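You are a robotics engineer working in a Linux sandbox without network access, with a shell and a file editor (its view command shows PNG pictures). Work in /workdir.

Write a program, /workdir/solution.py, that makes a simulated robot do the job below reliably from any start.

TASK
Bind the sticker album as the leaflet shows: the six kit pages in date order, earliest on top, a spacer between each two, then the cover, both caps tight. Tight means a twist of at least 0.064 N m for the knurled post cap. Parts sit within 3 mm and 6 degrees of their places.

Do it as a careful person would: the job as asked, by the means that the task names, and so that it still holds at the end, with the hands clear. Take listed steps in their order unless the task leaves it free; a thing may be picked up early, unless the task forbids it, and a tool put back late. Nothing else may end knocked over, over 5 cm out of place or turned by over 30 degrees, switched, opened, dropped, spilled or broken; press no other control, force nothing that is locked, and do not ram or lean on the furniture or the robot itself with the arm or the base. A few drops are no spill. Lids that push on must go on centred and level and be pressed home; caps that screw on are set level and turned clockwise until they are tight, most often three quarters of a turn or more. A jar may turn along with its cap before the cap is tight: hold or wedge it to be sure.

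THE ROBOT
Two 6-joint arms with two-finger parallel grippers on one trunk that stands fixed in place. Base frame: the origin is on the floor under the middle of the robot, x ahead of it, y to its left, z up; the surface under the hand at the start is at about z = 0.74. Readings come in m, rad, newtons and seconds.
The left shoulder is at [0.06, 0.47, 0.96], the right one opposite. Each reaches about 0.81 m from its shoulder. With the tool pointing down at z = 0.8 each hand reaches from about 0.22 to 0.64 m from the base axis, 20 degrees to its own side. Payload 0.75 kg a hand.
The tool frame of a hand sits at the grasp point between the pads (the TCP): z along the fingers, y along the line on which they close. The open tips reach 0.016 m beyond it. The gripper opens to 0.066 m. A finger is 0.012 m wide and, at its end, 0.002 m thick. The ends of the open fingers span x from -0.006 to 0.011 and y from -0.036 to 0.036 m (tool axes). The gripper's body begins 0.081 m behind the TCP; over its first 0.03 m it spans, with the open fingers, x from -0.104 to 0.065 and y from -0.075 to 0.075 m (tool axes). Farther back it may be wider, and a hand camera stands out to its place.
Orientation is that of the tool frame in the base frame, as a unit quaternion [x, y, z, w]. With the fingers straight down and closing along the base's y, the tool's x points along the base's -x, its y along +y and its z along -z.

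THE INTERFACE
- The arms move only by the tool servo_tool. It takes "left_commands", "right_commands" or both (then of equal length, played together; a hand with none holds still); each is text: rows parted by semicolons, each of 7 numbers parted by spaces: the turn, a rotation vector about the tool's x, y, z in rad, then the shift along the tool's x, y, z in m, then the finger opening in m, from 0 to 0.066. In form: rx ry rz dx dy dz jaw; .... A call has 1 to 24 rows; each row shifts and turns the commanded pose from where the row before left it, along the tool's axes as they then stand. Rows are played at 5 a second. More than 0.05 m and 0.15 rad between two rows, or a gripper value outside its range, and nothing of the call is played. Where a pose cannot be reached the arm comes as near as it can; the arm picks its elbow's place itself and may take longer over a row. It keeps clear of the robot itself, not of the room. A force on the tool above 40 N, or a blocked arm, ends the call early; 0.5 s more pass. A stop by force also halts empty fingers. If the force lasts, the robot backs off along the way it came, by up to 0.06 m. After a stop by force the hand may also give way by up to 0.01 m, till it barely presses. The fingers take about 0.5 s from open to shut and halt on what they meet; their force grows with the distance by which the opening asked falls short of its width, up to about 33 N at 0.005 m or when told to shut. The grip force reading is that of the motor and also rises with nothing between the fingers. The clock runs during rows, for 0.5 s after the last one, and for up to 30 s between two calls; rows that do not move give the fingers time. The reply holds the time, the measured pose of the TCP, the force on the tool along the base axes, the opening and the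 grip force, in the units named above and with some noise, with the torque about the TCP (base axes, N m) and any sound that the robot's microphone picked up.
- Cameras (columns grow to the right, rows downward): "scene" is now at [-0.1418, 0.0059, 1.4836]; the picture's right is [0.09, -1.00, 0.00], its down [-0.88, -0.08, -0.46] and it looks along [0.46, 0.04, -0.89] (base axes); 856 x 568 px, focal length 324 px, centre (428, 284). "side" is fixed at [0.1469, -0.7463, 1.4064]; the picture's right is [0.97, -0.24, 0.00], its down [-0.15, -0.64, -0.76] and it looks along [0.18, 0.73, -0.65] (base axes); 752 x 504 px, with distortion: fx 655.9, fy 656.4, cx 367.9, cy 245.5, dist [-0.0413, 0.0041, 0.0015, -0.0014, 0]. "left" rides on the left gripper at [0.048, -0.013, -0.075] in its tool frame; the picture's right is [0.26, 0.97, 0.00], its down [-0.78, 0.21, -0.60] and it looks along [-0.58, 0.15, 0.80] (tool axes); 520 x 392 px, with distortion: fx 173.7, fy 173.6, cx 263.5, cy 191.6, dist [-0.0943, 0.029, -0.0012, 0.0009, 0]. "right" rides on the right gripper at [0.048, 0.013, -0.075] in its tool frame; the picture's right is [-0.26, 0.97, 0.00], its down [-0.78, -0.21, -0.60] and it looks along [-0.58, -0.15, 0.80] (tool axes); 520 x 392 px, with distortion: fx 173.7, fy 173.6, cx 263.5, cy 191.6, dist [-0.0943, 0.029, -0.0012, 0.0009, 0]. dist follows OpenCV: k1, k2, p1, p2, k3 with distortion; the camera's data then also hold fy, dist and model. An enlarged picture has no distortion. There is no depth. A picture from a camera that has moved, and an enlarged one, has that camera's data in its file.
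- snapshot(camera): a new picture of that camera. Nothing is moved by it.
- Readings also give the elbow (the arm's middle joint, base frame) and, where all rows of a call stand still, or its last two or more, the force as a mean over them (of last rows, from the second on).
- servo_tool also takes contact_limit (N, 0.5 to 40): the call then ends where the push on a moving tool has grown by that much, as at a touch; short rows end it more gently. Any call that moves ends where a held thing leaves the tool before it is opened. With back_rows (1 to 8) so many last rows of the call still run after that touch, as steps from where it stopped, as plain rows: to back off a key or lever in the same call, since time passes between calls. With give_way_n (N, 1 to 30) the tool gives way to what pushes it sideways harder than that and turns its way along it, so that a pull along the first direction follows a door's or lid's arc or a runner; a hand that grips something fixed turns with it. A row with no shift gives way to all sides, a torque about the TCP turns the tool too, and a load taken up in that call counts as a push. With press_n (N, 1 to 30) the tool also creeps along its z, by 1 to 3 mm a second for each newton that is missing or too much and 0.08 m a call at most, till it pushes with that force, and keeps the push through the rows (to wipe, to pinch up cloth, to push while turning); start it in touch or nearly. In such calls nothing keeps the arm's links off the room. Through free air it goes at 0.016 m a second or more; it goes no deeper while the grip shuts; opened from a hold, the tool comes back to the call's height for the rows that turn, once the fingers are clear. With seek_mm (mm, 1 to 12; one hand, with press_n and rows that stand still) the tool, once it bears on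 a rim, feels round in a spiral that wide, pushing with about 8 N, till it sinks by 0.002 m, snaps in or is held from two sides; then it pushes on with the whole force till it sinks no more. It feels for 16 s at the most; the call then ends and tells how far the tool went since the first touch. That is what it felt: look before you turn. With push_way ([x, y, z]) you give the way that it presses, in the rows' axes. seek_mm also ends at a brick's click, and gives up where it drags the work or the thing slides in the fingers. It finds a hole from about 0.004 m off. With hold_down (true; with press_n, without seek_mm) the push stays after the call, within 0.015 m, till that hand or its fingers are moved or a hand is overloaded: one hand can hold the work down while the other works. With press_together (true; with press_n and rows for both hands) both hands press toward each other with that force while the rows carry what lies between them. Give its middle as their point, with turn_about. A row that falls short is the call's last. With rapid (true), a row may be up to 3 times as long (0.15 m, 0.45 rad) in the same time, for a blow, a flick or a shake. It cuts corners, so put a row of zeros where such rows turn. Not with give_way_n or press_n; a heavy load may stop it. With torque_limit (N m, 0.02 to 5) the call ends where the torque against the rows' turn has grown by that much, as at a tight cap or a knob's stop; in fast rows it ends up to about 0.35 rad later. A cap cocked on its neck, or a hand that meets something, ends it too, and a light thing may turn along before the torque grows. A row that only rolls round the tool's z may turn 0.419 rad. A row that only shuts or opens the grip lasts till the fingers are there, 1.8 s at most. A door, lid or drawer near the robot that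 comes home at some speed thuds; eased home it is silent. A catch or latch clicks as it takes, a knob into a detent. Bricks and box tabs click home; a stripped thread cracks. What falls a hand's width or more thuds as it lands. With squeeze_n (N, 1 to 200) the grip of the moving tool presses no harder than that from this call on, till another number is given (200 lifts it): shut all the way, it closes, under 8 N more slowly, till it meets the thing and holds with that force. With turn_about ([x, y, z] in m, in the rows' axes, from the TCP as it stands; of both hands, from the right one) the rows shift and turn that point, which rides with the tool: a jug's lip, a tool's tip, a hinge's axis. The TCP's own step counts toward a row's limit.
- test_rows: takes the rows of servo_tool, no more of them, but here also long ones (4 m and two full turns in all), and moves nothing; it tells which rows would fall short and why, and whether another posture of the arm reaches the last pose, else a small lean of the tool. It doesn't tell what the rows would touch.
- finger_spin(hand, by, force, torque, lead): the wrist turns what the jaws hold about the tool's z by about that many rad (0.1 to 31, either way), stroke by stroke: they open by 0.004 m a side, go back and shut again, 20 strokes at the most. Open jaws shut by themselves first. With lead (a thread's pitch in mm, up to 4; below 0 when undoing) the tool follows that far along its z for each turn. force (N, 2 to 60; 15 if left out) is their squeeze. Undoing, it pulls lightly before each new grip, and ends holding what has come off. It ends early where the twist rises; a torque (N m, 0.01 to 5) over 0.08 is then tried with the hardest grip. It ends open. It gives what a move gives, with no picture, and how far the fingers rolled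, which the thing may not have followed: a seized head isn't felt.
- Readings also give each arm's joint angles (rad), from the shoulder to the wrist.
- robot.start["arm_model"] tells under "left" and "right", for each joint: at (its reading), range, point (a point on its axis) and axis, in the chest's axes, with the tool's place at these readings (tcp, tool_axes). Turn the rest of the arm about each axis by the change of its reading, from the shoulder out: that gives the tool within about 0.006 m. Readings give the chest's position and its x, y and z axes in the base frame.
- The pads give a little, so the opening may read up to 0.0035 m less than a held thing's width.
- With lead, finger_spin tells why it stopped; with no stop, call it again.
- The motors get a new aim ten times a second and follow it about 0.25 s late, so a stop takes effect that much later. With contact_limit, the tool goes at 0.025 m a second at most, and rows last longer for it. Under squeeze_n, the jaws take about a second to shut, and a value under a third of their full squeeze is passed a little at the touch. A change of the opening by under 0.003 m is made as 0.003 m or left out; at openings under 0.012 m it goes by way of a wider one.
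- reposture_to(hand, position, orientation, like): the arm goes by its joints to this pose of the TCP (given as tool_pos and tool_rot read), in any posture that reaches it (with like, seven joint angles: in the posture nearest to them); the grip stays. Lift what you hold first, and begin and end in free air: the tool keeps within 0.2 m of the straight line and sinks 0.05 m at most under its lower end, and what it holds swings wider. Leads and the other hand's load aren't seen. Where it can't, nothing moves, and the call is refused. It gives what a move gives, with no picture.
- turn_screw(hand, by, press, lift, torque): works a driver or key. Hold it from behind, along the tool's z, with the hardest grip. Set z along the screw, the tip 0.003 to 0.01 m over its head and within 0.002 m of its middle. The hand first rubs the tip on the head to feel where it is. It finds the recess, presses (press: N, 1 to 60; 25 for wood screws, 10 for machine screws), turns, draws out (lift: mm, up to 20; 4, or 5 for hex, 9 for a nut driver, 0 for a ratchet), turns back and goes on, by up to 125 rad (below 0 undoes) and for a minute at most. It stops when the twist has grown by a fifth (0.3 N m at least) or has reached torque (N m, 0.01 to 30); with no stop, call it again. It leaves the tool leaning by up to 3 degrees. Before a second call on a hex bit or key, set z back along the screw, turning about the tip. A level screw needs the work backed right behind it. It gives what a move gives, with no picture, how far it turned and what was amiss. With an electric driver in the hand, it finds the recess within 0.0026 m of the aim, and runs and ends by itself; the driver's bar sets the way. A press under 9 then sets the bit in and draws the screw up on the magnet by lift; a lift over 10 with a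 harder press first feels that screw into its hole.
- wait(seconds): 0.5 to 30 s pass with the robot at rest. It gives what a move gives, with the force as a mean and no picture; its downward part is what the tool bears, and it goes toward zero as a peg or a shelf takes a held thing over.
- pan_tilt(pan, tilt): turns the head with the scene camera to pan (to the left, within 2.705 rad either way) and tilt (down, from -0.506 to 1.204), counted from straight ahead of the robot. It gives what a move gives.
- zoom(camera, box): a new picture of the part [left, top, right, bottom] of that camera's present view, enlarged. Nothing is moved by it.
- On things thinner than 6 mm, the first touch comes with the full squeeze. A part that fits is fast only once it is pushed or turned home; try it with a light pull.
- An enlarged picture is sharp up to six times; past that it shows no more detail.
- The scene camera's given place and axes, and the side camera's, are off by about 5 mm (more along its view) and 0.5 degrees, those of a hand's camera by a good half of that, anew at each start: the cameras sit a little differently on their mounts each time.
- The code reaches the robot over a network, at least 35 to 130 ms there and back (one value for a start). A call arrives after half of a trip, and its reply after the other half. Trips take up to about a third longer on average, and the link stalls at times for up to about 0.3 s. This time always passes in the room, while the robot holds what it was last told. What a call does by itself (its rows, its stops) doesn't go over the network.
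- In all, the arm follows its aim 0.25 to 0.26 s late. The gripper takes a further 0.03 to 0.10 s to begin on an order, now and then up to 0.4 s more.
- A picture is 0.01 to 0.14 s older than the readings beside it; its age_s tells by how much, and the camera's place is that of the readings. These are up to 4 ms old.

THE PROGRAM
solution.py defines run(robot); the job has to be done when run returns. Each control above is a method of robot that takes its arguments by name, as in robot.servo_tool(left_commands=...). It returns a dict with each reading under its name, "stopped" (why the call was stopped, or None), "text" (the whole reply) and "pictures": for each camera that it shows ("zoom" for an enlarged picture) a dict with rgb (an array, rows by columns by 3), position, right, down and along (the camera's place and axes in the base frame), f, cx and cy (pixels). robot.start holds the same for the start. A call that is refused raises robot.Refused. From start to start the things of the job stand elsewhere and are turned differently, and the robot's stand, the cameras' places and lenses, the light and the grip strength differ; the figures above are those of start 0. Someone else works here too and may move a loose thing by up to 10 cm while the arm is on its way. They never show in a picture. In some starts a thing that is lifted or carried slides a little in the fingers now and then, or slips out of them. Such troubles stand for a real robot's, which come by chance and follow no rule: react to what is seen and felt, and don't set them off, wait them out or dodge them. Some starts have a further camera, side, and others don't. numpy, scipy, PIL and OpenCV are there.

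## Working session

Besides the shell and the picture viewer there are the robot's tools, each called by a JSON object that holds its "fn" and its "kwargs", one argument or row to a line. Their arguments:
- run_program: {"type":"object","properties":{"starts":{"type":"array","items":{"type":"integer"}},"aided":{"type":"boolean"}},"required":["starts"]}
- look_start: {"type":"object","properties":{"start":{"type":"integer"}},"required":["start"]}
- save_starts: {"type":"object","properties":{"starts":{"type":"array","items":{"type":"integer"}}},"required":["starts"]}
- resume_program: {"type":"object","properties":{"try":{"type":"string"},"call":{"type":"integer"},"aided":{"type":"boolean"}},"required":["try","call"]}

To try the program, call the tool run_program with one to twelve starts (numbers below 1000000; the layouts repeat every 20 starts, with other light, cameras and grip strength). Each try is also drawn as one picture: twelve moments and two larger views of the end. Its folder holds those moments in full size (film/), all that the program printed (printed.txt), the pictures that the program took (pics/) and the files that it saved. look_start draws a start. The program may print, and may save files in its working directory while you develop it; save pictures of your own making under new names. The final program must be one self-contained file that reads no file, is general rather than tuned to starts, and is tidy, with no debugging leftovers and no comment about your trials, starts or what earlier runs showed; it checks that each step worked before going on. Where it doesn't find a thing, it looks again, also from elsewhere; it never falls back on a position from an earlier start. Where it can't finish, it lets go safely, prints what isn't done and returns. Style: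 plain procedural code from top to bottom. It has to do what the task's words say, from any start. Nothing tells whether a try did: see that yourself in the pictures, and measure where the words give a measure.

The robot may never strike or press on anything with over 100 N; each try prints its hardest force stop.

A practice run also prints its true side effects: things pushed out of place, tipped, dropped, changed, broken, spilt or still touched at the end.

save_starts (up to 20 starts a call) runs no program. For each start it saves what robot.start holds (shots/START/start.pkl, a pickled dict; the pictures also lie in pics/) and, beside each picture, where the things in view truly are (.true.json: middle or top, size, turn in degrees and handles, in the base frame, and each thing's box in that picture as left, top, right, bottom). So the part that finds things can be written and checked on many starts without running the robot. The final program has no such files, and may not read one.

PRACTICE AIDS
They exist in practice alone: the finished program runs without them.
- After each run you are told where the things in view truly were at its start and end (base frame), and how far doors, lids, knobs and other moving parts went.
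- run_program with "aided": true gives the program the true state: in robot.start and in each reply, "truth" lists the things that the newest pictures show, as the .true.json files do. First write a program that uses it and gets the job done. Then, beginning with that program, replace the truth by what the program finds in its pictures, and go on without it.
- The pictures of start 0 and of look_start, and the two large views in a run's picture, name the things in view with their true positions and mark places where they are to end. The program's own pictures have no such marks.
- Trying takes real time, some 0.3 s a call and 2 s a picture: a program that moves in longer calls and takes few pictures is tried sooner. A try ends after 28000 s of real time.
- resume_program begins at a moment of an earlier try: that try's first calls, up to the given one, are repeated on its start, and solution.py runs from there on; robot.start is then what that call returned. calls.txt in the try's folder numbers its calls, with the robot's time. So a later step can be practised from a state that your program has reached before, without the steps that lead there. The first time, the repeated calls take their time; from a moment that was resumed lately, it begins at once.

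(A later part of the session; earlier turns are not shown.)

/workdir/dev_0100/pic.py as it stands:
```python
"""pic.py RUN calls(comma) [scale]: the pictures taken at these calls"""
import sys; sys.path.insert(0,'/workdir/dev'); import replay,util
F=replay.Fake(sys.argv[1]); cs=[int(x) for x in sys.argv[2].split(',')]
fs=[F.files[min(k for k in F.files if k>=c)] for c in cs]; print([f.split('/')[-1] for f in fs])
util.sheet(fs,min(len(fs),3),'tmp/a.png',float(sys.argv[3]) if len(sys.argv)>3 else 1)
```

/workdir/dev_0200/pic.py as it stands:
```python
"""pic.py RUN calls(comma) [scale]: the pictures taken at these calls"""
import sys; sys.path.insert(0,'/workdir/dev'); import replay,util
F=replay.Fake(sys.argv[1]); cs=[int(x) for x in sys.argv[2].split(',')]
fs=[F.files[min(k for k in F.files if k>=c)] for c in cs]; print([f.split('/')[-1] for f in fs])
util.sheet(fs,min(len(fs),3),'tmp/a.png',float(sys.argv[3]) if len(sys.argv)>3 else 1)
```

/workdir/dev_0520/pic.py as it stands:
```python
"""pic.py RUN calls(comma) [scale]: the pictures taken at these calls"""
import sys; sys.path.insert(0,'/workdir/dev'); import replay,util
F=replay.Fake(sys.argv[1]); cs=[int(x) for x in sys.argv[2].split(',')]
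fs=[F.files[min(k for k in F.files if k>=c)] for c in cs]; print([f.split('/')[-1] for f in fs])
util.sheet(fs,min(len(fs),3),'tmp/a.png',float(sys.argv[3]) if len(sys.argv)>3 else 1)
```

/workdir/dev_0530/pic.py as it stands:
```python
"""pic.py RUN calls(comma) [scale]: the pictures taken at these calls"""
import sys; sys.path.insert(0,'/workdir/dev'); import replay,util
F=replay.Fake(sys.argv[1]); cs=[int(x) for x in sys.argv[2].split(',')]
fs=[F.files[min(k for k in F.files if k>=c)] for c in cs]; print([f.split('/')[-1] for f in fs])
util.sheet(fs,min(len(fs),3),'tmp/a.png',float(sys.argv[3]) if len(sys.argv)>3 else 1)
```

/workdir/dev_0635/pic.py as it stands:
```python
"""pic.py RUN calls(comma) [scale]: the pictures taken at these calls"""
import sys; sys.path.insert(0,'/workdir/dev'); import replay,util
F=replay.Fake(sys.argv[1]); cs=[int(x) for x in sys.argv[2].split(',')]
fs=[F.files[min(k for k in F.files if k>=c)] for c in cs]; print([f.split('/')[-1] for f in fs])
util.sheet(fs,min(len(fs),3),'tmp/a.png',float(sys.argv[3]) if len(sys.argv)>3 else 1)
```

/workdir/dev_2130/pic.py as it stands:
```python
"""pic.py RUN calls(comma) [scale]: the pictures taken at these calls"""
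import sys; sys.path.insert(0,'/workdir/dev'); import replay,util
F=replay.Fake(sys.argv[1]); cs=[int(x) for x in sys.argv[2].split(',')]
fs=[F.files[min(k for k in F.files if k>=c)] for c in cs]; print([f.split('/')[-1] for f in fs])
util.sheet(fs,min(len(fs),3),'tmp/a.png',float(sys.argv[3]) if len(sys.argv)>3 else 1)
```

{"fn": "run_program", "kwargs": {
  "starts": [2018,2015,2022,2017,2008,2023,2012,2016]
}}

```text
start 2018: the program ran to its end; ended at 1688 s after 1406 calls; force stops 0; side effects: none; picture: runs/043_start2018/film.png
truly, at the start (base frame, m): green winter kit page middle [0.541, 0.3, 0.759], turned -90.0 degrees; spacer strip middle [0.39, 0.38, 0.758], turned -90.0 degrees; purple moon kit page middle [0.541, -0.14, 0.759], turned -90.0 degrees; spacer strip middle [0.39, 0.29, 0.758], turned -90.0 degrees; orange pumpkin kit page middle [0.541, 0.124, 0.759], turned -90.0 degrees; spacer strip middle [0.39, 0.2, 0.758], turned -90.0 degrees; brown acorn kit page middle [0.541, 0.388, 0.759], turned -90.0 degrees; spacer strip middle [0.39, -0.13, 0.758], turned -90.0 degrees; blue school kit page middle [0.541, -0.228, 0.759], turned -90.0 degrees; spacer strip middle [0.39, -0.22, 0.758], turned -90.0 degrees; red apple kit page middle [0.541, 0.212, 0.759], turned -90.0 degrees; album front cover middle [0.547, -0.052, 0.757], turned -90.0 degrees; knurled post cap middle [0.385, 0.071, 0.756], turned 90.0 degrees; knurled post cap middle [0.385, 0.001, 0.756], turned 90.0 degrees; album board middle [0.49, 0.08, 0.748], turned -90.0 degrees; album back cover middle [0.54, 0.036, 0.769], turned -90.0 degrees
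truly, at the end (base frame, m): green winter kit page middle [0.533, 0.038, 0.754], turned -88.0 degrees; spacer strip middle [0.611, 0.04, 0.767], turned -89.0 degrees; purple moon kit page middle [0.533, 0.038, 0.758], turned -88.0 degrees; spacer strip middle [0.611, 0.04, 0.771], turned -88.0 degrees; orange pumpkin kit page middle [0.533, 0.038, 0.762], turned -88.0 degrees; spacer strip middle [0.611, 0.04, 0.763], turned -88.0 degrees; brown acorn kit page middle [0.533, 0.039, 0.766], turned -89.0 degrees; spacer strip middle [0.611, 0.04, 0.754], turned -88.0 degrees; blue school kit page middle [0.534, 0.037, 0.77], turned -88.0 degrees; spacer strip middle [0.611, 0.04, 0.759], turned -88.0 degrees; red apple kit page middle [0.534, 0.037, 0.775], turned -88.0 degrees; album front cover middle [0.54, 0.038, 0.777], turned -88.0 degrees; knurled post cap middle [0.611, 0.022, 0.788], turned 50.0 degrees; knurled post cap middle [0.611, 0.06, 0.788], turned 61.0 degrees
164 right arm stopped: stopped in row 5 (right hand): the held thing left the tool; the commanded pose is now the measured one
479 left arm stopped: stopped in row 7 (left hand): the held thing left the tool; the commanded pose is now the measured one
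1403 Done: the album is bound.

start 2015: the program ran to its end; ended at 1416 s after 1217 calls; force stops 0; side effects: none; picture: runs/043_start2015/film.png
truly, at the start (base frame, m): green winter kit page middle [0.541, 0.15, 0.759], turned -90.0 degrees; spacer strip middle [0.39, 0.23, 0.758], turned -90.0 degrees; purple moon kit page middle [0.541, -0.29, 0.759], turned -90.0 degrees; spacer strip middle [0.39, 0.14, 0.758], turned -90.0 degrees; orange pumpkin kit page middle [0.541, -0.026, 0.759], turned -90.0 degrees; spacer strip middle [0.39, 0.05, 0.758], turned -90.0 degrees; brown acorn kit page middle [0.541, 0.238, 0.759], turned -90.0 degrees; spacer strip middle [0.39, -0.28, 0.758], turned -90.0 degrees; blue school kit page middle [0.541, -0.378, 0.759], turned -90.0 degrees; spacer strip middle [0.39, -0.37, 0.758], turned -90.0 degrees; red apple kit page middle [0.541, 0.062, 0.759], turned -90.0 degrees; album front cover middle [0.547, -0.202, 0.757], turned -90.0 degrees; knurled post cap middle [0.399, -0.094, 0.756], turned -103.0 degrees; knurled post cap middle [0.385, -0.149, 0.756], turned 90.0 degrees; album board middle [0.49, -0.07, 0.748], turned -90.0 degrees; album back cover middle [0.54, -0.114, 0.769], turned -90.0 degrees
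truly, at the end (base frame, m): green winter kit page middle [0.534, -0.116, 0.754], turned -91.0 degrees; spacer strip middle [0.612, -0.117, 0.759], turned -91.0 degrees; purple moon kit page middle [0.534, -0.115, 0.758], turned -91.0 degrees; spacer strip middle [0.612, -0.117, 0.763], turned -91.0 degrees; orange pumpkin kit page middle [0.534, -0.115, 0.762], turned -91.0 degrees; spacer strip middle [0.612, -0.117, 0.754], turned -91.0 degrees; brown acorn kit page middle [0.534, -0.115, 0.766], turned -91.0 degrees; spacer strip middle [0.612, -0.117, 0.767], turned -91.0 degrees; blue school kit page middle [0.534, -0.115, 0.77], turned -91.0 degrees; spacer strip middle [0.612, -0.117, 0.771], turned -91.0 degrees; red apple kit page middle [0.534, -0.115, 0.775], turned -91.0 degrees; album front cover middle [0.54, -0.115, 0.777], turned -91.0 degrees; knurled post cap middle [0.612, -0.098, 0.788], turned -71.0 degrees; knurled post cap middle [0.612, -0.136, 0.788], turned 119.0 degrees
1214 Done: the album is bound.

start 2022: the program ran to its end; ended at 1256 s after 1066 calls; force stops 0; side effects: none; picture: runs/043_start2022/film.png
truly, at the start (base frame, m): green winter kit page middle [0.491, 0.3, 0.759], turned -90.0 degrees; spacer strip middle [0.34, 0.38, 0.758], turned -90.0 degrees; purple moon kit page middle [0.491, -0.14, 0.759], turned -90.0 degrees; spacer strip middle [0.34, 0.29, 0.758], turned -90.0 degrees; orange pumpkin kit page middle [0.491, 0.124, 0.759], turned -90.0 degrees; spacer strip middle [0.34, 0.2, 0.758], turned -90.0 degrees; brown acorn kit page middle [0.491, 0.388, 0.759], turned -90.0 degrees; spacer strip middle [0.34, -0.13, 0.758], turned -90.0 degrees; blue school kit page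 middle [0.491, -0.228, 0.759], turned -90.0 degrees; spacer strip middle [0.34, -0.22, 0.758], turned -90.0 degrees; red apple kit page middle [0.491, 0.212, 0.759], turned -90.0 degrees; album front cover middle [0.497, -0.052, 0.757], turned -90.0 degrees; knurled post cap middle [0.335, 0.071, 0.756], turned 90.0 degrees; knurled post cap middle [0.335, 0.015, 0.756], turned -111.0 degrees; album board middle [0.44, 0.08, 0.748], turned -90.0 degrees; album back cover middle [0.49, 0.036, 0.769], turned -90.0 degrees
truly, at the end (base frame, m): green winter kit page middle [0.488, 0.039, 0.754], turned -90.0 degrees; spacer strip middle [0.566, 0.04, 0.759], turned -90.0 degrees; purple moon kit page middle [0.488, 0.039, 0.758], turned -90.0 degrees; spacer strip middle [0.566, 0.04, 0.763], turned -90.0 degrees; orange pumpkin kit page middle [0.488, 0.04, 0.762], turned -90.0 degrees; spacer strip middle [0.565, 0.04, 0.754], turned -90.0 degrees; brown acorn kit page middle [0.488, 0.04, 0.766], turned -90.0 degrees; spacer strip middle [0.566, 0.04, 0.767], turned -90.0 degrees; blue school kit page middle [0.488, 0.04, 0.77], turned -90.0 degrees; spacer strip middle [0.566, 0.04, 0.771], turned -90.0 degrees; red apple kit page middle [0.488, 0.041, 0.775], turned -90.0 degrees; album front cover middle [0.494, 0.041, 0.777], turned -90.0 degrees; knurled post cap middle [0.566, 0.021, 0.788], turned 45.0 degrees; knurled post cap middle [0.566, 0.059, 0.788], turned -66.0 degrees
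1064 Done: the album is bound.

start 2017: the program ran to its end; ended at 1410 s after 1174 calls; force stops 0; side effects: none; picture: runs/043_start2017/film.png
truly, at the start (base frame, m): green winter kit page middle [0.491, 0.25, 0.759], turned -90.0 degrees; spacer strip middle [0.34, 0.33, 0.758], turned -90.0 degrees; purple moon kit page middle [0.491, -0.19, 0.759], turned -90.0 degrees; spacer strip middle [0.34, 0.24, 0.758], turned -90.0 degrees; orange pumpkin kit page middle [0.491, 0.074, 0.759], turned -90.0 degrees; spacer strip middle [0.34, 0.15, 0.758], turned -90.0 degrees; brown acorn kit page middle [0.491, 0.338, 0.759], turned -90.0 degrees; spacer strip middle [0.34, -0.18, 0.758], turned -90.0 degrees; blue school kit page middle [0.491, -0.278, 0.759], turned -90.0 degrees; spacer strip middle [0.34, -0.27, 0.758], turned -90.0 degrees; red apple kit page middle [0.491, 0.162, 0.759], turned -90.0 degrees; album front cover middle [0.497, -0.102, 0.757], turned -90.0 degrees; knurled post cap middle [0.354, 0.037, 0.756], turned -107.0 degrees; knurled post cap middle [0.335, -0.049, 0.756], turned 90.0 degrees; album board middle [0.44, 0.03, 0.748], turned -90.0 degrees; album back cover middle [0.49, -0.014, 0.769], turned -90.0 degrees
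truly, at the end (base frame, m): green winter kit page middle [0.484, -0.015, 0.754], turned -88.0 degrees; spacer strip middle [0.561, -0.013, 0.767], turned -90.0 degrees; purple moon kit page middle [0.484, -0.016, 0.758], turned -88.0 degrees; spacer strip middle [0.561, -0.013, 0.771], turned -90.0 degrees; orange pumpkin kit page middle [0.484, -0.016, 0.762], turned -88.0 degrees; spacer strip middle [0.562, -0.013, 0.763], turned -88.0 degrees; brown acorn kit page middle [0.484, -0.016, 0.766], turned -88.0 degrees; spacer strip middle [0.562, -0.013, 0.759], turned -88.0 degrees; blue school kit page middle [0.484, -0.016, 0.77], turned -88.0 degrees; spacer strip middle [0.562, -0.013, 0.754], turned -88.0 degrees; red apple kit page middle [0.484, -0.016, 0.775], turned -88.0 degrees; album front cover middle [0.49, -0.016, 0.777], turned -88.0 degrees; knurled post cap middle [0.562, 0.006, 0.788], turned -77.0 degrees; knurled post cap middle [0.562, -0.032, 0.788], turned 135.0 degrees
1172 Done: the album is bound.

start 2008: the program ran to its end; ended at 1491 s after 1168 calls; force stops 0; side effects: none; picture: runs/043_start2008/film.png
truly, at the start (base frame, m): green winter kit page middle [0.491, 0.2, 0.759], turned -90.0 degrees; spacer strip middle [0.34, 0.28, 0.758], turned -90.0 degrees; purple moon kit page middle [0.491, -0.24, 0.759], turned -90.0 degrees; spacer strip middle [0.34, 0.19, 0.758], turned -90.0 degrees; orange pumpkin kit page middle [0.491, 0.024, 0.759], turned -90.0 degrees; spacer strip middle [0.34, 0.1, 0.758], turned -90.0 degrees; brown acorn kit page middle [0.491, 0.288, 0.759], turned -90.0 degrees; spacer strip middle [0.34, -0.23, 0.758], turned -90.0 degrees; blue school kit page middle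 [0.491, -0.328, 0.759], turned -90.0 degrees; spacer strip middle [0.34, -0.32, 0.758], turned -90.0 degrees; red apple kit page middle [0.491, 0.112, 0.759], turned -90.0 degrees; album front cover middle [0.497, -0.152, 0.757], turned -90.0 degrees; knurled post cap middle [0.335, -0.029, 0.756], turned 90.0 degrees; knurled post cap middle [0.335, -0.099, 0.756], turned 90.0 degrees; album back cover middle [0.49, -0.064, 0.769], turned -90.0 degrees; album board middle [0.44, -0.02, 0.748], turned -90.0 degrees
truly, at the end (base frame, m): green winter kit page middle [0.483, -0.067, 0.754], turned -91.0 degrees; spacer strip middle [0.561, -0.067, 0.763], turned -92.0 degrees; purple moon kit page middle [0.483, -0.066, 0.758], turned -91.0 degrees; spacer strip middle [0.561, -0.068, 0.767], turned -92.0 degrees; orange pumpkin kit page middle [0.483, -0.065, 0.762], turned -92.0 degrees; spacer strip middle [0.561, -0.068, 0.759], turned -91.0 degrees; brown acorn kit page middle [0.483, -0.066, 0.766], turned -92.0 degrees; spacer strip middle [0.561, -0.068, 0.754], turned -91.0 degrees; blue school kit page middle [0.483, -0.066, 0.77], turned -92.0 degrees; spacer strip middle [0.562, -0.067, 0.771], turned -92.0 degrees; red apple kit page middle [0.484, -0.066, 0.775], turned -91.0 degrees; album front cover middle [0.49, -0.066, 0.777], turned -91.0 degrees; knurled post cap middle [0.561, -0.087, 0.788], turned 44.0 degrees; knurled post cap middle [0.562, -0.049, 0.788], turned 150.0 degrees
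471 right arm stopped: stopped in row 5 (right hand): the held thing left the tool; the commanded pose is now the measured one
1165 Done: the album is bound.

start 2023: the program ran to its end; ended at 917 s after 691 calls; force stops 6, the hardest at 40 N; side effects: none; picture: runs/043_start2023/film.png
truly, at the start (base frame, m): green winter kit page middle [0.441, 0.3, 0.759], turned -90.0 degrees; spacer strip middle [0.29, 0.38, 0.758], turned -90.0 degrees; purple moon kit page middle [0.441, -0.14, 0.759], turned -90.0 degrees; spacer strip middle [0.29, 0.29, 0.758], turned -90.0 degrees; orange pumpkin kit page middle [0.441, 0.124, 0.759], turned -90.0 degrees; spacer strip middle [0.29, 0.2, 0.758], turned -90.0 degrees; brown acorn kit page middle [0.441, 0.388, 0.759], turned -90.0 degrees; spacer strip middle [0.29, -0.13, 0.758], turned -90.0 degrees; blue school kit page middle [0.441, -0.228, 0.759], turned -90.0 degrees; spacer strip middle [0.29, -0.22, 0.758], turned -90.0 degrees; red apple kit page middle [0.441, 0.212, 0.759], turned -90.0 degrees; album front cover middle [0.447, -0.052, 0.757], turned -90.0 degrees; knurled post cap middle [0.285, 0.071, 0.756], turned 90.0 degrees; knurled post cap middle [0.285, 0.001, 0.756], turned 90.0 degrees; album board middle [0.39, 0.08, 0.748], turned -90.0 degrees; album back cover middle [0.44, 0.036, 0.769], turned -90.0 degrees
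truly, at the end (base frame, m): green winter kit page middle [0.442, 0.036, 0.754], turned -90.0 degrees; spacer strip middle [0.52, 0.036, 0.763], turned -92.0 degrees; purple moon kit page middle [0.442, 0.038, 0.758], turned -92.0 degrees; spacer strip middle [0.52, 0.036, 0.759], turned -92.0 degrees; orange pumpkin kit page middle [0.442, 0.038, 0.762], turned -92.0 degrees; spacer strip middle [0.52, 0.036, 0.755], turned -90.0 degrees; brown acorn kit page middle [0.442, 0.037, 0.767], turned -91.0 degrees; spacer strip middle [0.52, 0.036, 0.767], turned -89.0 degrees; blue school kit page middle [0.442, 0.033, 0.771], turned -88.0 degrees; spacer strip middle [0.412, -0.02, 0.76], turned -88.0 degrees; red apple kit page middle [0.441, 0.212, 0.759], turned -90.0 degrees; album front cover middle [0.447, -0.052, 0.757], turned -90.0 degrees; knurled post cap middle [0.285, 0.071, 0.756], turned 90.0 degrees; knurled post cap middle [0.285, 0.001, 0.756], turned 90.0 degrees
411 left arm stopped: stopped in row 7 (left hand): the held thing left the tool; the commanded pose is now the measured one
615 left arm stopped: stopped in row 3 (left hand): the force on the tool passed its limit at 40 N (the readings are from after the stop); the commanded pose is now the measured one
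639 left arm stopped: stopped (left hand): the force on the tool passed its limit at 40 N (the readings are from after the stop); the commanded pose is now the measured one
662 left arm stopped: stopped (left hand): the force on the tool passed its limit at 40 N (the readings are from after the stop); the commanded pose is now the measured one
670 left arm stopped: stopped (left hand): the force on the tool passed its limit at 40 N (the readings are from after the stop); the commanded pose is now the measured one
678 right arm stopped: stopped (right hand): the force on the tool passed its limit at 40 N (the readings are from after the stop); the commanded pose is now the measured one
687 left arm stopped: stopped (left hand): the force on the tool passed its limit at 40 N (the readings are from after the stop); the commanded pose is now the measured one
691 Not done: putting on spacer, putting on red, putting on cover, putting on cap, putting on cap, tightening the caps

start 2012: the program ran to its end; ended at 1195 s after 925 calls; force stops 0; side effects: none; picture: runs/043_start2012/film.png
truly, at the start (base frame, m): green winter kit page middle [0.441, 0.2, 0.759], turned -90.0 degrees; spacer strip middle [0.29, 0.28, 0.758], turned -90.0 degrees; purple moon kit page middle [0.441, -0.24, 0.759], turned -90.0 degrees; spacer strip middle [0.29, 0.19, 0.758], turned -90.0 degrees; orange pumpkin kit page middle [0.441, 0.024, 0.759], turned -90.0 degrees; spacer strip middle [0.29, 0.1, 0.758], turned -90.0 degrees; brown acorn kit page middle [0.441, 0.288, 0.759], turned -90.0 degrees; spacer strip middle [0.29, -0.23, 0.758], turned -90.0 degrees; blue school kit page middle [0.441, -0.328, 0.759], turned -90.0 degrees; spacer strip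 middle [0.29, -0.32, 0.758], turned -90.0 degrees; red apple kit page middle [0.441, 0.112, 0.759], turned -90.0 degrees; album front cover middle [0.447, -0.152, 0.757], turned -90.0 degrees; knurled post cap middle [0.285, -0.029, 0.756], turned 90.0 degrees; knurled post cap middle [0.304, -0.086, 0.756], turned -115.0 degrees; album board middle [0.39, -0.02, 0.748], turned -90.0 degrees; album back cover middle [0.44, -0.064, 0.769], turned -90.0 degrees
truly, at the end (base frame, m): green winter kit page middle [0.439, -0.066, 0.754], turned -90.0 degrees; spacer strip middle [0.517, -0.065, 0.767], turned -90.0 degrees; purple moon kit page middle [0.439, -0.066, 0.758], turned -90.0 degrees; spacer strip middle [0.517, -0.066, 0.771], turned -90.0 degrees; orange pumpkin kit page middle [0.439, -0.066, 0.762], turned -90.0 degrees; spacer strip middle [0.517, -0.065, 0.763], turned -90.0 degrees; brown acorn kit page middle [0.439, -0.066, 0.766], turned -90.0 degrees; spacer strip middle [0.517, -0.065, 0.754], turned -90.0 degrees; blue school kit page middle [0.439, -0.066, 0.77], turned -90.0 degrees; spacer strip middle [0.517, -0.065, 0.759], turned -90.0 degrees; red apple kit page middle [0.44, -0.065, 0.775], turned -90.0 degrees; album front cover middle [0.446, -0.065, 0.777], turned -90.0 degrees; knurled post cap middle [0.517, -0.047, 0.788], turned 44.0 degrees; knurled post cap middle [0.517, -0.085, 0.788], turned -146.0 degrees
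922 Done: the album is bound.

start 2016: the program ran to its end; ended at 1252 s after 972 calls; force stops 0; side effects: none; picture: runs/043_start2016/film.png
truly, at the start (base frame, m): green winter kit page middle [0.441, 0.15, 0.759], turned -90.0 degrees; spacer strip middle [0.29, 0.23, 0.758], turned -90.0 degrees; purple moon kit page middle [0.441, -0.29, 0.759], turned -90.0 degrees; spacer strip middle [0.29, 0.14, 0.758], turned -90.0 degrees; orange pumpkin kit page middle [0.441, -0.026, 0.759], turned -90.0 degrees; spacer strip middle [0.29, 0.05, 0.758], turned -90.0 degrees; brown acorn kit page middle [0.441, 0.238, 0.759], turned -90.0 degrees; spacer strip middle [0.29, -0.28, 0.758], turned -90.0 degrees; blue school kit page middle [0.441, -0.378, 0.759], turned -90.0 degrees; spacer strip middle [0.29, -0.37, 0.758], turned -90.0 degrees; red apple kit page middle [0.441, 0.062, 0.759], turned -90.0 degrees; album front cover middle [0.447, -0.202, 0.757], turned -90.0 degrees; knurled post cap middle [0.285, -0.079, 0.756], turned 90.0 degrees; knurled post cap middle [0.285, -0.149, 0.756], turned 90.0 degrees; album board middle [0.39, -0.07, 0.748], turned -90.0 degrees; album back cover middle [0.44, -0.114, 0.769], turned -90.0 degrees
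truly, at the end (base frame, m): green winter kit page middle [0.437, -0.117, 0.754], turned -90.0 degrees; spacer strip middle [0.515, -0.118, 0.767], turned -90.0 degrees; purple moon kit page middle [0.437, -0.117, 0.758], turned -90.0 degrees; spacer strip middle [0.515, -0.118, 0.771], turned -90.0 degrees; orange pumpkin kit page middle [0.437, -0.117, 0.762], turned -90.0 degrees; spacer strip middle [0.515, -0.118, 0.754], turned -90.0 degrees; brown acorn kit page middle [0.437, -0.117, 0.766], turned -90.0 degrees; spacer strip middle [0.515, -0.117, 0.759], turned -90.0 degrees; blue school kit page middle [0.437, -0.117, 0.77], turned -90.0 degrees; spacer strip middle [0.515, -0.117, 0.763], turned -90.0 degrees; red apple kit page middle [0.437, -0.117, 0.775], turned -90.0 degrees; album front cover middle [0.443, -0.117, 0.777], turned -90.0 degrees; knurled post cap middle [0.515, -0.098, 0.788], turned 45.0 degrees; knurled post cap middle [0.515, -0.136, 0.788], turned 15.0 degrees
970 Done: the album is bound.
```

```bash
cd /workdir; python3 dev/sum.py 043_start2023 | cut -c1-250; awk '$1>=560' runs/043_start2023/debug.txt | grep -v " look \|cap score" | cut -c1-250 | head -120
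```

```text
== 043_start2023

 16 [12/ 44] green left cost 0.2 x -70 pitch 9 -> 0 0 d 554 : o l l l l l T 1.00 [ 0. 0.4 -0.7 0. -0.1 0.2]
 64 [69/ 135] spacer 1 left cost 5.4 x 0 pitch 24 -> 0 0 d 575 : o o l l l l l T 0.87 [ 0. 0. -1. 0.3 -0.2 0.4]
 115 [120/ 235] purple right cost 5.0 x -115 pitch 27 -> 0 0 d 575 : o l l T 1.00 [ 0. -0.1 -0.5 -0.1 -0.2 -0. ]
 151 [157/ 295] spacer 2 left cost 11.8 x -3 pitch 21 -> 0 0 d 580 : o o l l l l l l l T 0.89 [ 0. 0.3 -0.5 0.3 -0.4 0.1]
 209 [218/ 433] orange left cost 0.4 x -70 pitch 12 -> 0 0 d 559 : o l T 1.00 [ 0. 0.3 -0. -0.1 -0.1 0. ]
 242 [249/ 495] spacer 4 left cost 13.3 x 0 pitch 0 (([-0.1 , 0.12, 0.01]), 0) : o o
 277 [283/ 575] spacer 0 left cost 5.7 x 0 pitch 24 -> 0 0 d 574 : o o l l T 0.95 [ 0. 0.3 0.8 0.3 -0.4 0.3]
 318 [335/ 672] brown left cost 0.3 x -70 pitch 9 -> 0 0 d 565 : o l l l l T 1.00 [ 0. 0.4 -0.3 -0. -0.1 0.1]
 360 [375/ 740] spacer 2 right cost 13.5 x 0 pitch 9 (([-0.06, -0.13, 0. ]), 0) : o
 392 [410/ 813] spacer 0 left cost 2.0 x 0 pitch 27 -> 0 0 d 568 : o o !!  411 left arm stopped: stopped in row 7 (left hand): the held thing left the tool; the commanded pose is now the measured one 0.29 [ 0. 0.4 -3.3 0.5 -0.2 0.7]
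 418 [446/ 900] spacer 0 right cost 17.6 x 0 pitch 9 (([-0.05, -0.12, 0. ]), -20) : o
 449 [498/ 977] spacer 0 left cost 5.8 x 0 pitch 27 -> -20 0 d 568 : o l l l l l T 0.88 [ 0. 0.3 -0.3 0.3 -0.4 0.3]
 499 [558/ 1103] blue right cost 5.1 x -115 pitch 21 -> 0 0 d 575 : o l l l l l l l T 1.00 [ 0. 0.4 1.5 -3.2 -0.1 0.2]
 552 [609/ 1203] spacer 1 left cost 41.9 x 0 pitch 27 -> -2 0 d 567 : LYING0.29 LYING0.29 LYING0.31 LYING0.27 LYING0.33
 567 [628/ 1299] spacer 0 left cost 50.7 x 0 pitch 30 -> 20 0 d 561 : LYING0.31 LYING0.29 LYING0.33 LYING0.33 LYING0.33
 582 [657/ 1415] spacer 0 left cost 53.3 x 0 pitch 30 -> 20 0 d 561 : LYING0.33 LYING0.33 LYING0.33 LYING0.31 LYING0.27
 597 [686/ 1529] spacer 0 right cost 53.4 x 0 pitch 9 (([-0.05, -0.13, 0. ]), 0) : LYING0.35 LYING0.36 LYING0.44 LYING0.38 LYING0.42
 612 [716/ 1620] spacer 0 left cost 55.0 x 0 pitch 30 -> 19 0 d 560 : !!  615 left arm stopped: stopped in row 3 (left hand): the force on the tool passed its limit at 40 N (the readings are from after the stop); the comman
 619 [738/ 1660] spacer 0 right cost 56.6 x 0 pitch 9 (([-0.05, -0.13, 0. ]), 0) : LYING0.40 LYING0.40 LYING0.44 LYING0.44 LYING0.45
 634 [768/ 1757] spacer 0 left cost 57.4 x 0 pitch 30 -> 19 0 d 561 : !!  639 left arm stopped: stopped (left hand): the force on the tool passed its limit at 40 N (the readings are from after the stop); the commanded pose 
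 643 [792/ 1814] spacer 0 right cost 59.8 x 0 pitch 9 (([-0.05, -0.13, 0. ]), 0) : LYING0.40 LYING0.45 LYING0.53 LYING0.53 LYING0.42
 658 [821/ 1938] spacer 0 left cost 59.8 x 0 pitch 27 -> 18 0 d 567 : !!  662 left arm stopped: stopped (left hand): the force on the tool passed its limit at 40 N (the readings are from after the stop); the commanded pose 
 666 [845/ 1984] spacer 0 left cost 63.0 x 0 pitch 27 -> 18 0 d 567 : !!  670 left arm stopped: stopped (left hand): the force on the tool passed its limit at 40 N (the readings are from after the stop); the commanded pose 
 674 [868/ 2032] spacer 0 right cost 63.0 x 0 pitch 9 (([-0.06, -0.13, 0. ]), 0) : !!  678 right arm stopped: stopped (right hand): the force on the tool passed its limit at 40 N (the readings are from after the stop); the commanded pos
 682 [891/ 2075] spacer 0 left cost 65.9 x 0 pitch 27 -> 17 0 d 567 : !!  687 left arm stopped: stopped (left hand): the force on the tool passed its limit at 40 N (the readings are from after the stop); the commanded pose  !!  691 Not done: putting 
 560   lying spacer 1 0.29 [-3.7 -1.4  1.7 -0.1 -3.8  0.5] 0.004
 561   lying spacer 1 0.31 [-6.5 -0.2  3.2  3.3 -0.1  4.1] 0.008
 562   lying spacer 1 0.27 [-8.   1.1 16.  -1.2 -0.7 -0.5] 0.012
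 563   lying spacer 1 0.33 [-14.7  -0.2  13.2  -1.4   2.   -2.2] 0.016
 567   parts cover [ 129. -132.    8.] [0. 0. 1.]; spacer 0 [  30. -101.   -0.] [-0.  0. 19.]; red [129. 132.   8.] [-0.  0.  0.]; cap 0 [-105.  -79.    0.] [0. 0. 0.]; cap 1 [-104.   -9.    0.] [0. 0. 0.]
 567 [628 s, real 1299] PLAN spacer 0 left cost 50.7 x 0 pitch 30 direct yaws 20 0 d 561
 574   lying spacer 0 0.31 [-1.6 -0.2 -1.9  0.1  3.  -0.6] 0.0
 575   lying spacer 0 0.29 [-5.   0.3  4.8 -0.9  1.6 -1. ] 0.004
 576   lying spacer 0 0.33 [-6.4 -1.6  7.2 -0.8 -0.1 -1.6] 0.008
 577   lying spacer 0 0.33 [-10.5   1.9   7.    2.7   0.9   1.5] 0.012
 578   lying spacer 0 0.33 [-12.5   0.9  16.2  -1.6   0.    0.2] 0.016
 582   parts cover [ 129. -132.    8.] [0. 0. 1.]; spacer 0 [  30. -101.   -0.] [-0.  0. 19.]; red [129. 132.   8.] [-0.  0.  0.]; cap 0 [-105.  -79.    0.] [0. 0. 0.]; cap 1 [-104.   -9.    0.] [0. 0. 0.]
 582 [657 s, real 1415] PLAN spacer 0 left cost 53.3 x 0 pitch 30 direct yaws 20 0 d 561
 589   lying spacer 0 0.33 [-6.4 -0.8 -1.1 -2.   1.1 -2.3] 0.0
 590   lying spacer 0 0.33 [-3.2  0.6  2.3 -0.1 -2.6 -1.6] 0.004
 591   lying spacer 0 0.33 [-5.8 -1.7  5.8  1.6 -2.   0.9] 0.008
 592   lying spacer 0 0.31 [-10.4   1.6  15.2  -3.8  -1.7  -4.7] 0.012
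 593   lying spacer 0 0.27 [-12.4  -0.3  14.4   2.4   3.6   4.1] 0.016
 597   parts cover [ 129. -132.    8.] [0. 0. 0.]; spacer 0 [  30. -101.   -0.] [-0.  0. 19.]; red [129. 132.   8.] [-0.  0.  0.]; cap 0 [-105.  -79.    0.] [0. 0. 0.]; cap 1 [-104.   -9.    0.] [0. 0. 0.]
 597 [686 s, real 1529] PLAN spacer 0 right cost 53.4 x 0 pitch 9 (array([-0.05, -0.13,  0.  ]), 0)
 604   lying spacer 0 0.35 [-1.5  0.   0.4 -1.   1.4 -1.2] 0.0
 605   lying spacer 0 0.36 [-2.7 -1.4  3.  -1.   0.3 -1.4] 0.004
 606   lying spacer 0 0.44 [-4.9 -2.2  7.6  1.3 -2.  -0.4] 0.008
 607   lying spacer 0 0.38 [-11.1   0.1  16.7  -0.5   2.2  -0.5] 0.012
 608   lying spacer 0 0.42 [-11.2  -0.4  17.5  -5.1   3.5  -3.1] 0.016
 612   parts cover [ 129. -132.    8.] [0. 0. 0.]; spacer 0 [  30. -100.   -0.] [-0.  0. 19.]; red [129. 132.   8.] [-0.  0.  0.]; cap 0 [-105.  -79.    0.] [0. 0. 0.]; cap 1 [-104.   -9.    0.] [0. 0. 0.]
 612 [716 s, real 1620] PLAN spacer 0 left cost 55.0 x 0 pitch 30 direct yaws 19 0 d 560
 615 left arm stopped: stopped in row 3 (left hand): the force on the tool passed its limit at 40 N (the readings are from after the stop); the commanded pose is now the measured one
 619   parts cover [ 129. -132.    8.] [0. 0. 0.]; spacer 0 [  30. -100.   -0.] [-0.  0. 19.]; red [129. 132.   8.] [-0.  0.  0.]; cap 0 [-105.  -79.    0.] [0. 0. 0.]; cap 1 [-104.   -9.    0.] [0. 0. 0.]
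 619 [738 s, real 1660] PLAN spacer 0 right cost 56.6 x 0 pitch 9 (array([-0.05, -0.13,  0.  ]), 0)
 626   lying spacer 0 0.40 [-2.3 -0.3  2.3 -0.8  3.7 -1.1] 0.0
 627   lying spacer 0 0.40 [-1.6 -1.7  1.4  1.8 -3.1 -1.7] 0.004
 628   lying spacer 0 0.44 [-3.6 -1.3  4.5  1.5 -4.2 -1.4] 0.008
 629   lying spacer 0 0.44 [-6.5 -0.5  9.1 -2.   0.2 -2.7] 0.012
 630   lying spacer 0 0.45 [-10.4   0.3  15.2  -3.5   3.8  -2.9] 0.016
 634   parts cover [ 129. -132.    8.] [0. 0. 0.]; spacer 0 [  30. -100.   -0.] [-0.  0. 19.]; red [129. 132.   8.] [-0.  0.  0.]; cap 0 [-105.  -79.    0.] [0. 0. 0.]; cap 1 [-104.   -9.    0.] [0. 0. 0.]
 634 [768 s, real 1757] PLAN spacer 0 left cost 57.4 x 0 pitch 30 direct yaws 19 0 d 561
 639 left arm stopped: stopped (left hand): the force on the tool passed its limit at 40 N (the readings are from after the stop); the commanded pose is now the measured one
 643   parts cover [ 129. -132.    8.] [0. 0. 0.]; spacer 0 [  30. -100.   -0.] [-0.  0. 18.]; red [129. 132.   8.] [-0.  0.  0.]; cap 0 [-105.  -79.    0.] [0. 0. 0.]; cap 1 [-104.   -9.    0.] [0. 0. 0.]
 643 [792 s, real 1814] PLAN spacer 0 right cost 59.8 x 0 pitch 9 (array([-0.05, -0.13,  0.  ]), 0)
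 650   lying spacer 0 0.40 [-1.   0.7  0.2 -3.  -2.3 -2.1] 0.0
 651   lying spacer 0 0.45 [-3.5 -2.   4.6 -3.9 -2.3 -3.2] 0.004
 652   lying spacer 0 0.53 [-5.8 -1.7  7.6 -3.8  0.7 -2.6] 0.008
 653   lying spacer 0 0.53 [-6.6 -2.   8.6 -1.2  0.5 -0.8] 0.012
 654   lying spacer 0 0.42 [-10.8  -0.6  13.6  -1.7   0.7  -0.9] 0.016
 658   parts cover [ 129. -132.    8.] [-0.  0. -0.]; spacer 0 [  29. -100.   -0.] [-0.  0. 18.]; red [129. 132.   8.] [-0.  0.  0.]; cap 0 [-105.  -79.    0.] [0. 0. 0.]; cap 1 [-104.   -9.    0.] [0. 0. 0.]
 658 [821 s, real 1938] PLAN spacer 0 left cost 59.8 x 0 pitch 27 direct yaws 18 0 d 567
 662 left arm stopped: stopped (left hand): the force on the tool passed its limit at 40 N (the readings are from after the stop); the commanded pose is now the measured one
 666   parts cover [ 129. -132.    8.] [-0.  0.  0.]; spacer 0 [  29. -100.   -0.] [-0.  0. 17.]; red [129. 132.   8.] [-0.  0. -0.]; cap 0 [-105.  -79.    0.] [0. 0. 0.]; cap 1 [-104.   -9.    0.] [0. 0. 0.]
 666 [845 s, real 1984] PLAN spacer 0 left cost 63.0 x 0 pitch 27 direct yaws 18 0 d 567
 670 left arm stopped: stopped (left hand): the force on the tool passed its limit at 40 N (the readings are from after the stop); the commanded pose is now the measured one
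 674   parts cover [ 129. -132.    8.] [ 0. -0.  0.]; spacer 0 [  29. -101.   -0.] [-0.  0. 17.]; red [129. 132.   8.] [-0.  0.  0.]; cap 0 [-105.  -79.    0.] [0. 0. 0.]; cap 1 [-104.   -9.    0.] [0. 0. 0.]
 674 [868 s, real 2032] PLAN spacer 0 right cost 63.0 x 0 pitch 9 (array([-0.06, -0.13,  0.  ]), 0)
 678 right arm stopped: stopped (right hand): the force on the tool passed its limit at 40 N (the readings are from after the stop); the commanded pose is now the measured one
 682   parts cover [ 129. -132.    8.] [-0. -0.  0.]; spacer 0 [  29. -100.   -0.] [-0.  0. 17.]; red [129. 132.   8.] [-0.  0. -0.]; cap 0 [-105.  -79.    0.] [0. 0. 0.]; cap 1 [-104.   -9.    0.] [0. 0. 0.]
 682 [891 s, real 2075] PLAN spacer 0 left cost 65.9 x 0 pitch 27 direct yaws 17 0 d 567
 687 left arm stopped: stopped (left hand): the force on the tool passed its limit at 40 N (the readings are from after the stop); the commanded pose is now the measured one
 691   parts cover [ 129. -132.    8.] [ 0. -0.  0.]; spacer 0 [  29. -101.   -0.] [-0.  0. 17.]; red [129. 132.   8.] [-0. -0.  0.]; cap 0 [-105.  -79.    0.] [0. 0. 0.]; cap 1 [-104.   -9.    0.] [0. 0. 0.]
 691 Stopped: the spacer could not be put on the posts
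 691 Not done: putting on spacer, putting on red, putting on cover, putting on cap, putting on cap, tightening the caps
END sim 917 real 2129
```

View /workdir/runs/043_start2023/film.png

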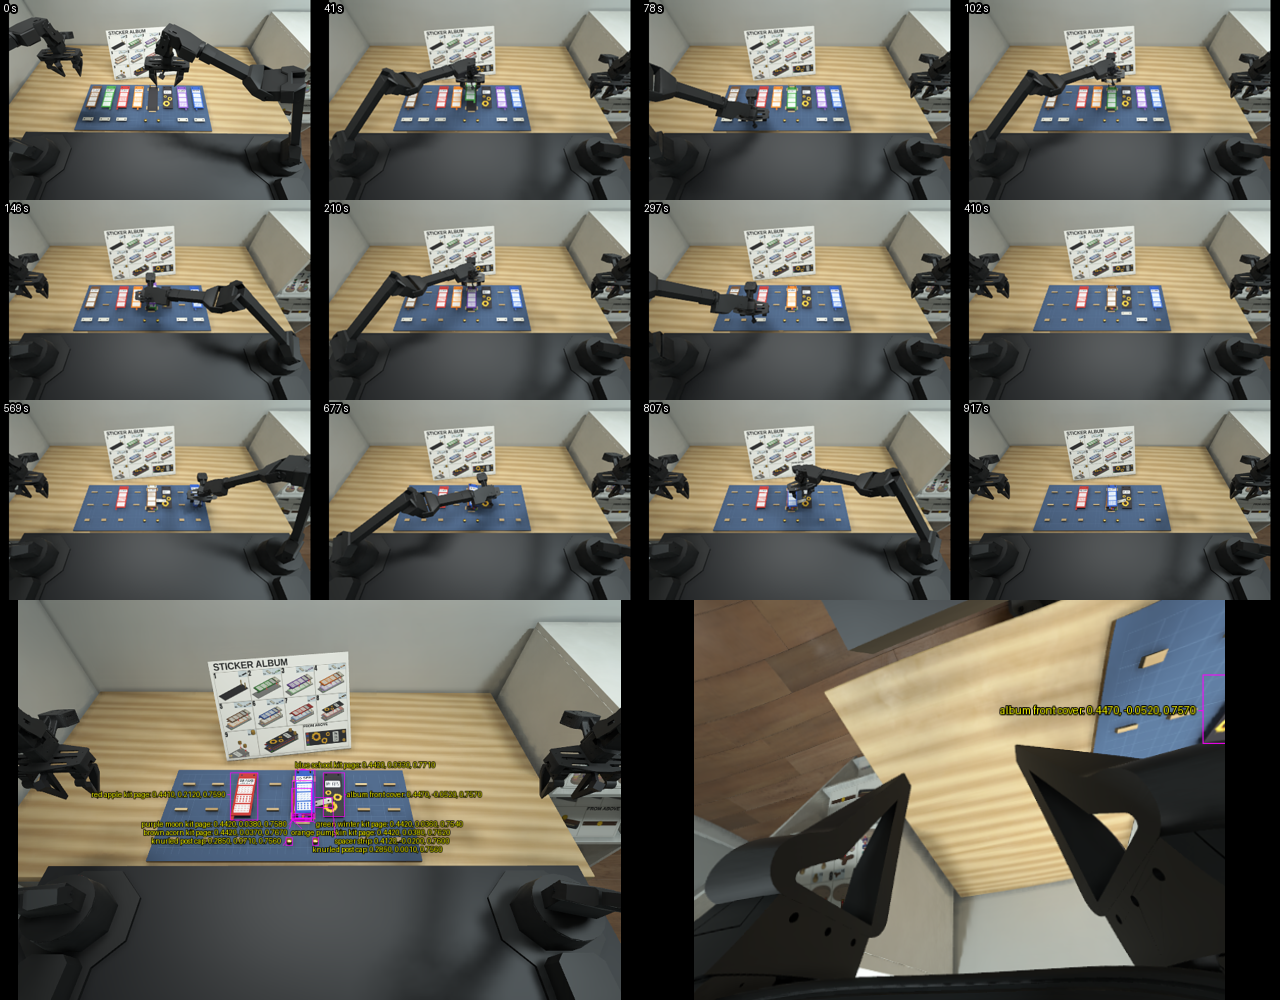

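```bash
cd /workdir && awk '$1>=400 && $1<=425' runs/043_start2023/debug.txt | grep -v " look \|cap score" | cut -c1-330; awk '$1>=545 && $1<=560' runs/043_start2023/debug.txt | grep -v " look \|cap score" | cut -c1-330; python3 dev/pic.py 043_start2023 391,417,566,603,604,607 0.65
```

```text
 404   lying spacer 0 1.00 [ 0.   0.  -0.   0.2 -0.4  0. ] 0.0
 404   over [-0.4  0.6 10.   0.2  0.2  0.2]
 406   sunk [-0.  -1.   0.3 -0.3 -0.  -0.2] extra 1.8 [-2.3  3.1  2.7]
 407   width 55.4
 410   grip 0.98 [ 0.6  0.   0.5 -0.1 -0.7  0.2]
 411 left arm stopped: stopped in row 7 (left hand): the held thing left the tool; the commanded pose is now the measured one
 414 SEATED spacer 0.29 [ 0.   0.4 -3.3  0.5 -0.2  0.7]
 416   parts cover [ 129. -132.    8.] [0. 0. 0.]; spacer 0 [-100. -210.    8.] [-0. -0. -0.]; spacer 1 [ 33. -99.   0.] [ -0.  -0. 177.]; red [129. 132.   8.] [-0.  0.  0.]; blue [ 129. -308.    8.] [ 0. -0.  0.]; cap 0 [-105.  -79.    0.] [0. 0. 0.]; cap 1 [-104.   -9.    0.] [0. 0. 0.]
 418   parts cover [ 129. -132.    8.] [-0.  0.  0.]; spacer 0 [-100. -210.    8.] [-0. -0. -0.]; spacer 1 [ 33. -99.   0.] [ -0.  -0. 177.]; red [129. 132.   8.] [-0.  0.  0.]; blue [ 129. -308.    8.] [0. 0. 0.]; cap 0 [-105.  -79.    0.] [0. 0. 0.]; cap 1 [-104.   -9.    0.] [0. 0. 0.]
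 418 [446 s, real 900] PLAN spacer 0 right cost 17.6 x 0 pitch 9 (array([-0.05, -0.12,  0.  ]), -20)
 425   lying spacer 0 0.95 [-0.1  0.   0.2  0.1 -0.7  0.1] 0.0
 425   over [-0.4 -0.1 13.9 -0.2  0.   0.2]
 548   grip 1.00 [ 0.   0.   0.2  0.  -0.1  0. ]
 548 TAP blue 0 0.0045 [-1.   0.2 34.2 -0.2  0.   0.2] [-1.2  0.3 34.4 -0.3 -0.1  0.3] [-0.3 -1.2  1.4]
 552 SEATED blue 1.00 [ 0.   0.4  1.5 -3.2 -0.1  0.2]
 552 On the posts: blue
 552 [609 s, real 1203] PLAN spacer 1 left cost 41.9 x 0 pitch 27 direct yaws -2 0 d 567
 559   lying spacer 1 0.29 [-3.3 -1.2  0.8 -0.4 -1.6  0.1] 0.0
 560   lying spacer 1 0.29 [-3.7 -1.4  1.7 -0.1 -3.8  0.5] 0.004
['430_zoom.png', '457_zoom.png', '612_zoom.png', '651_right.png', '652_zoom.png', '655_zoom.png']
```

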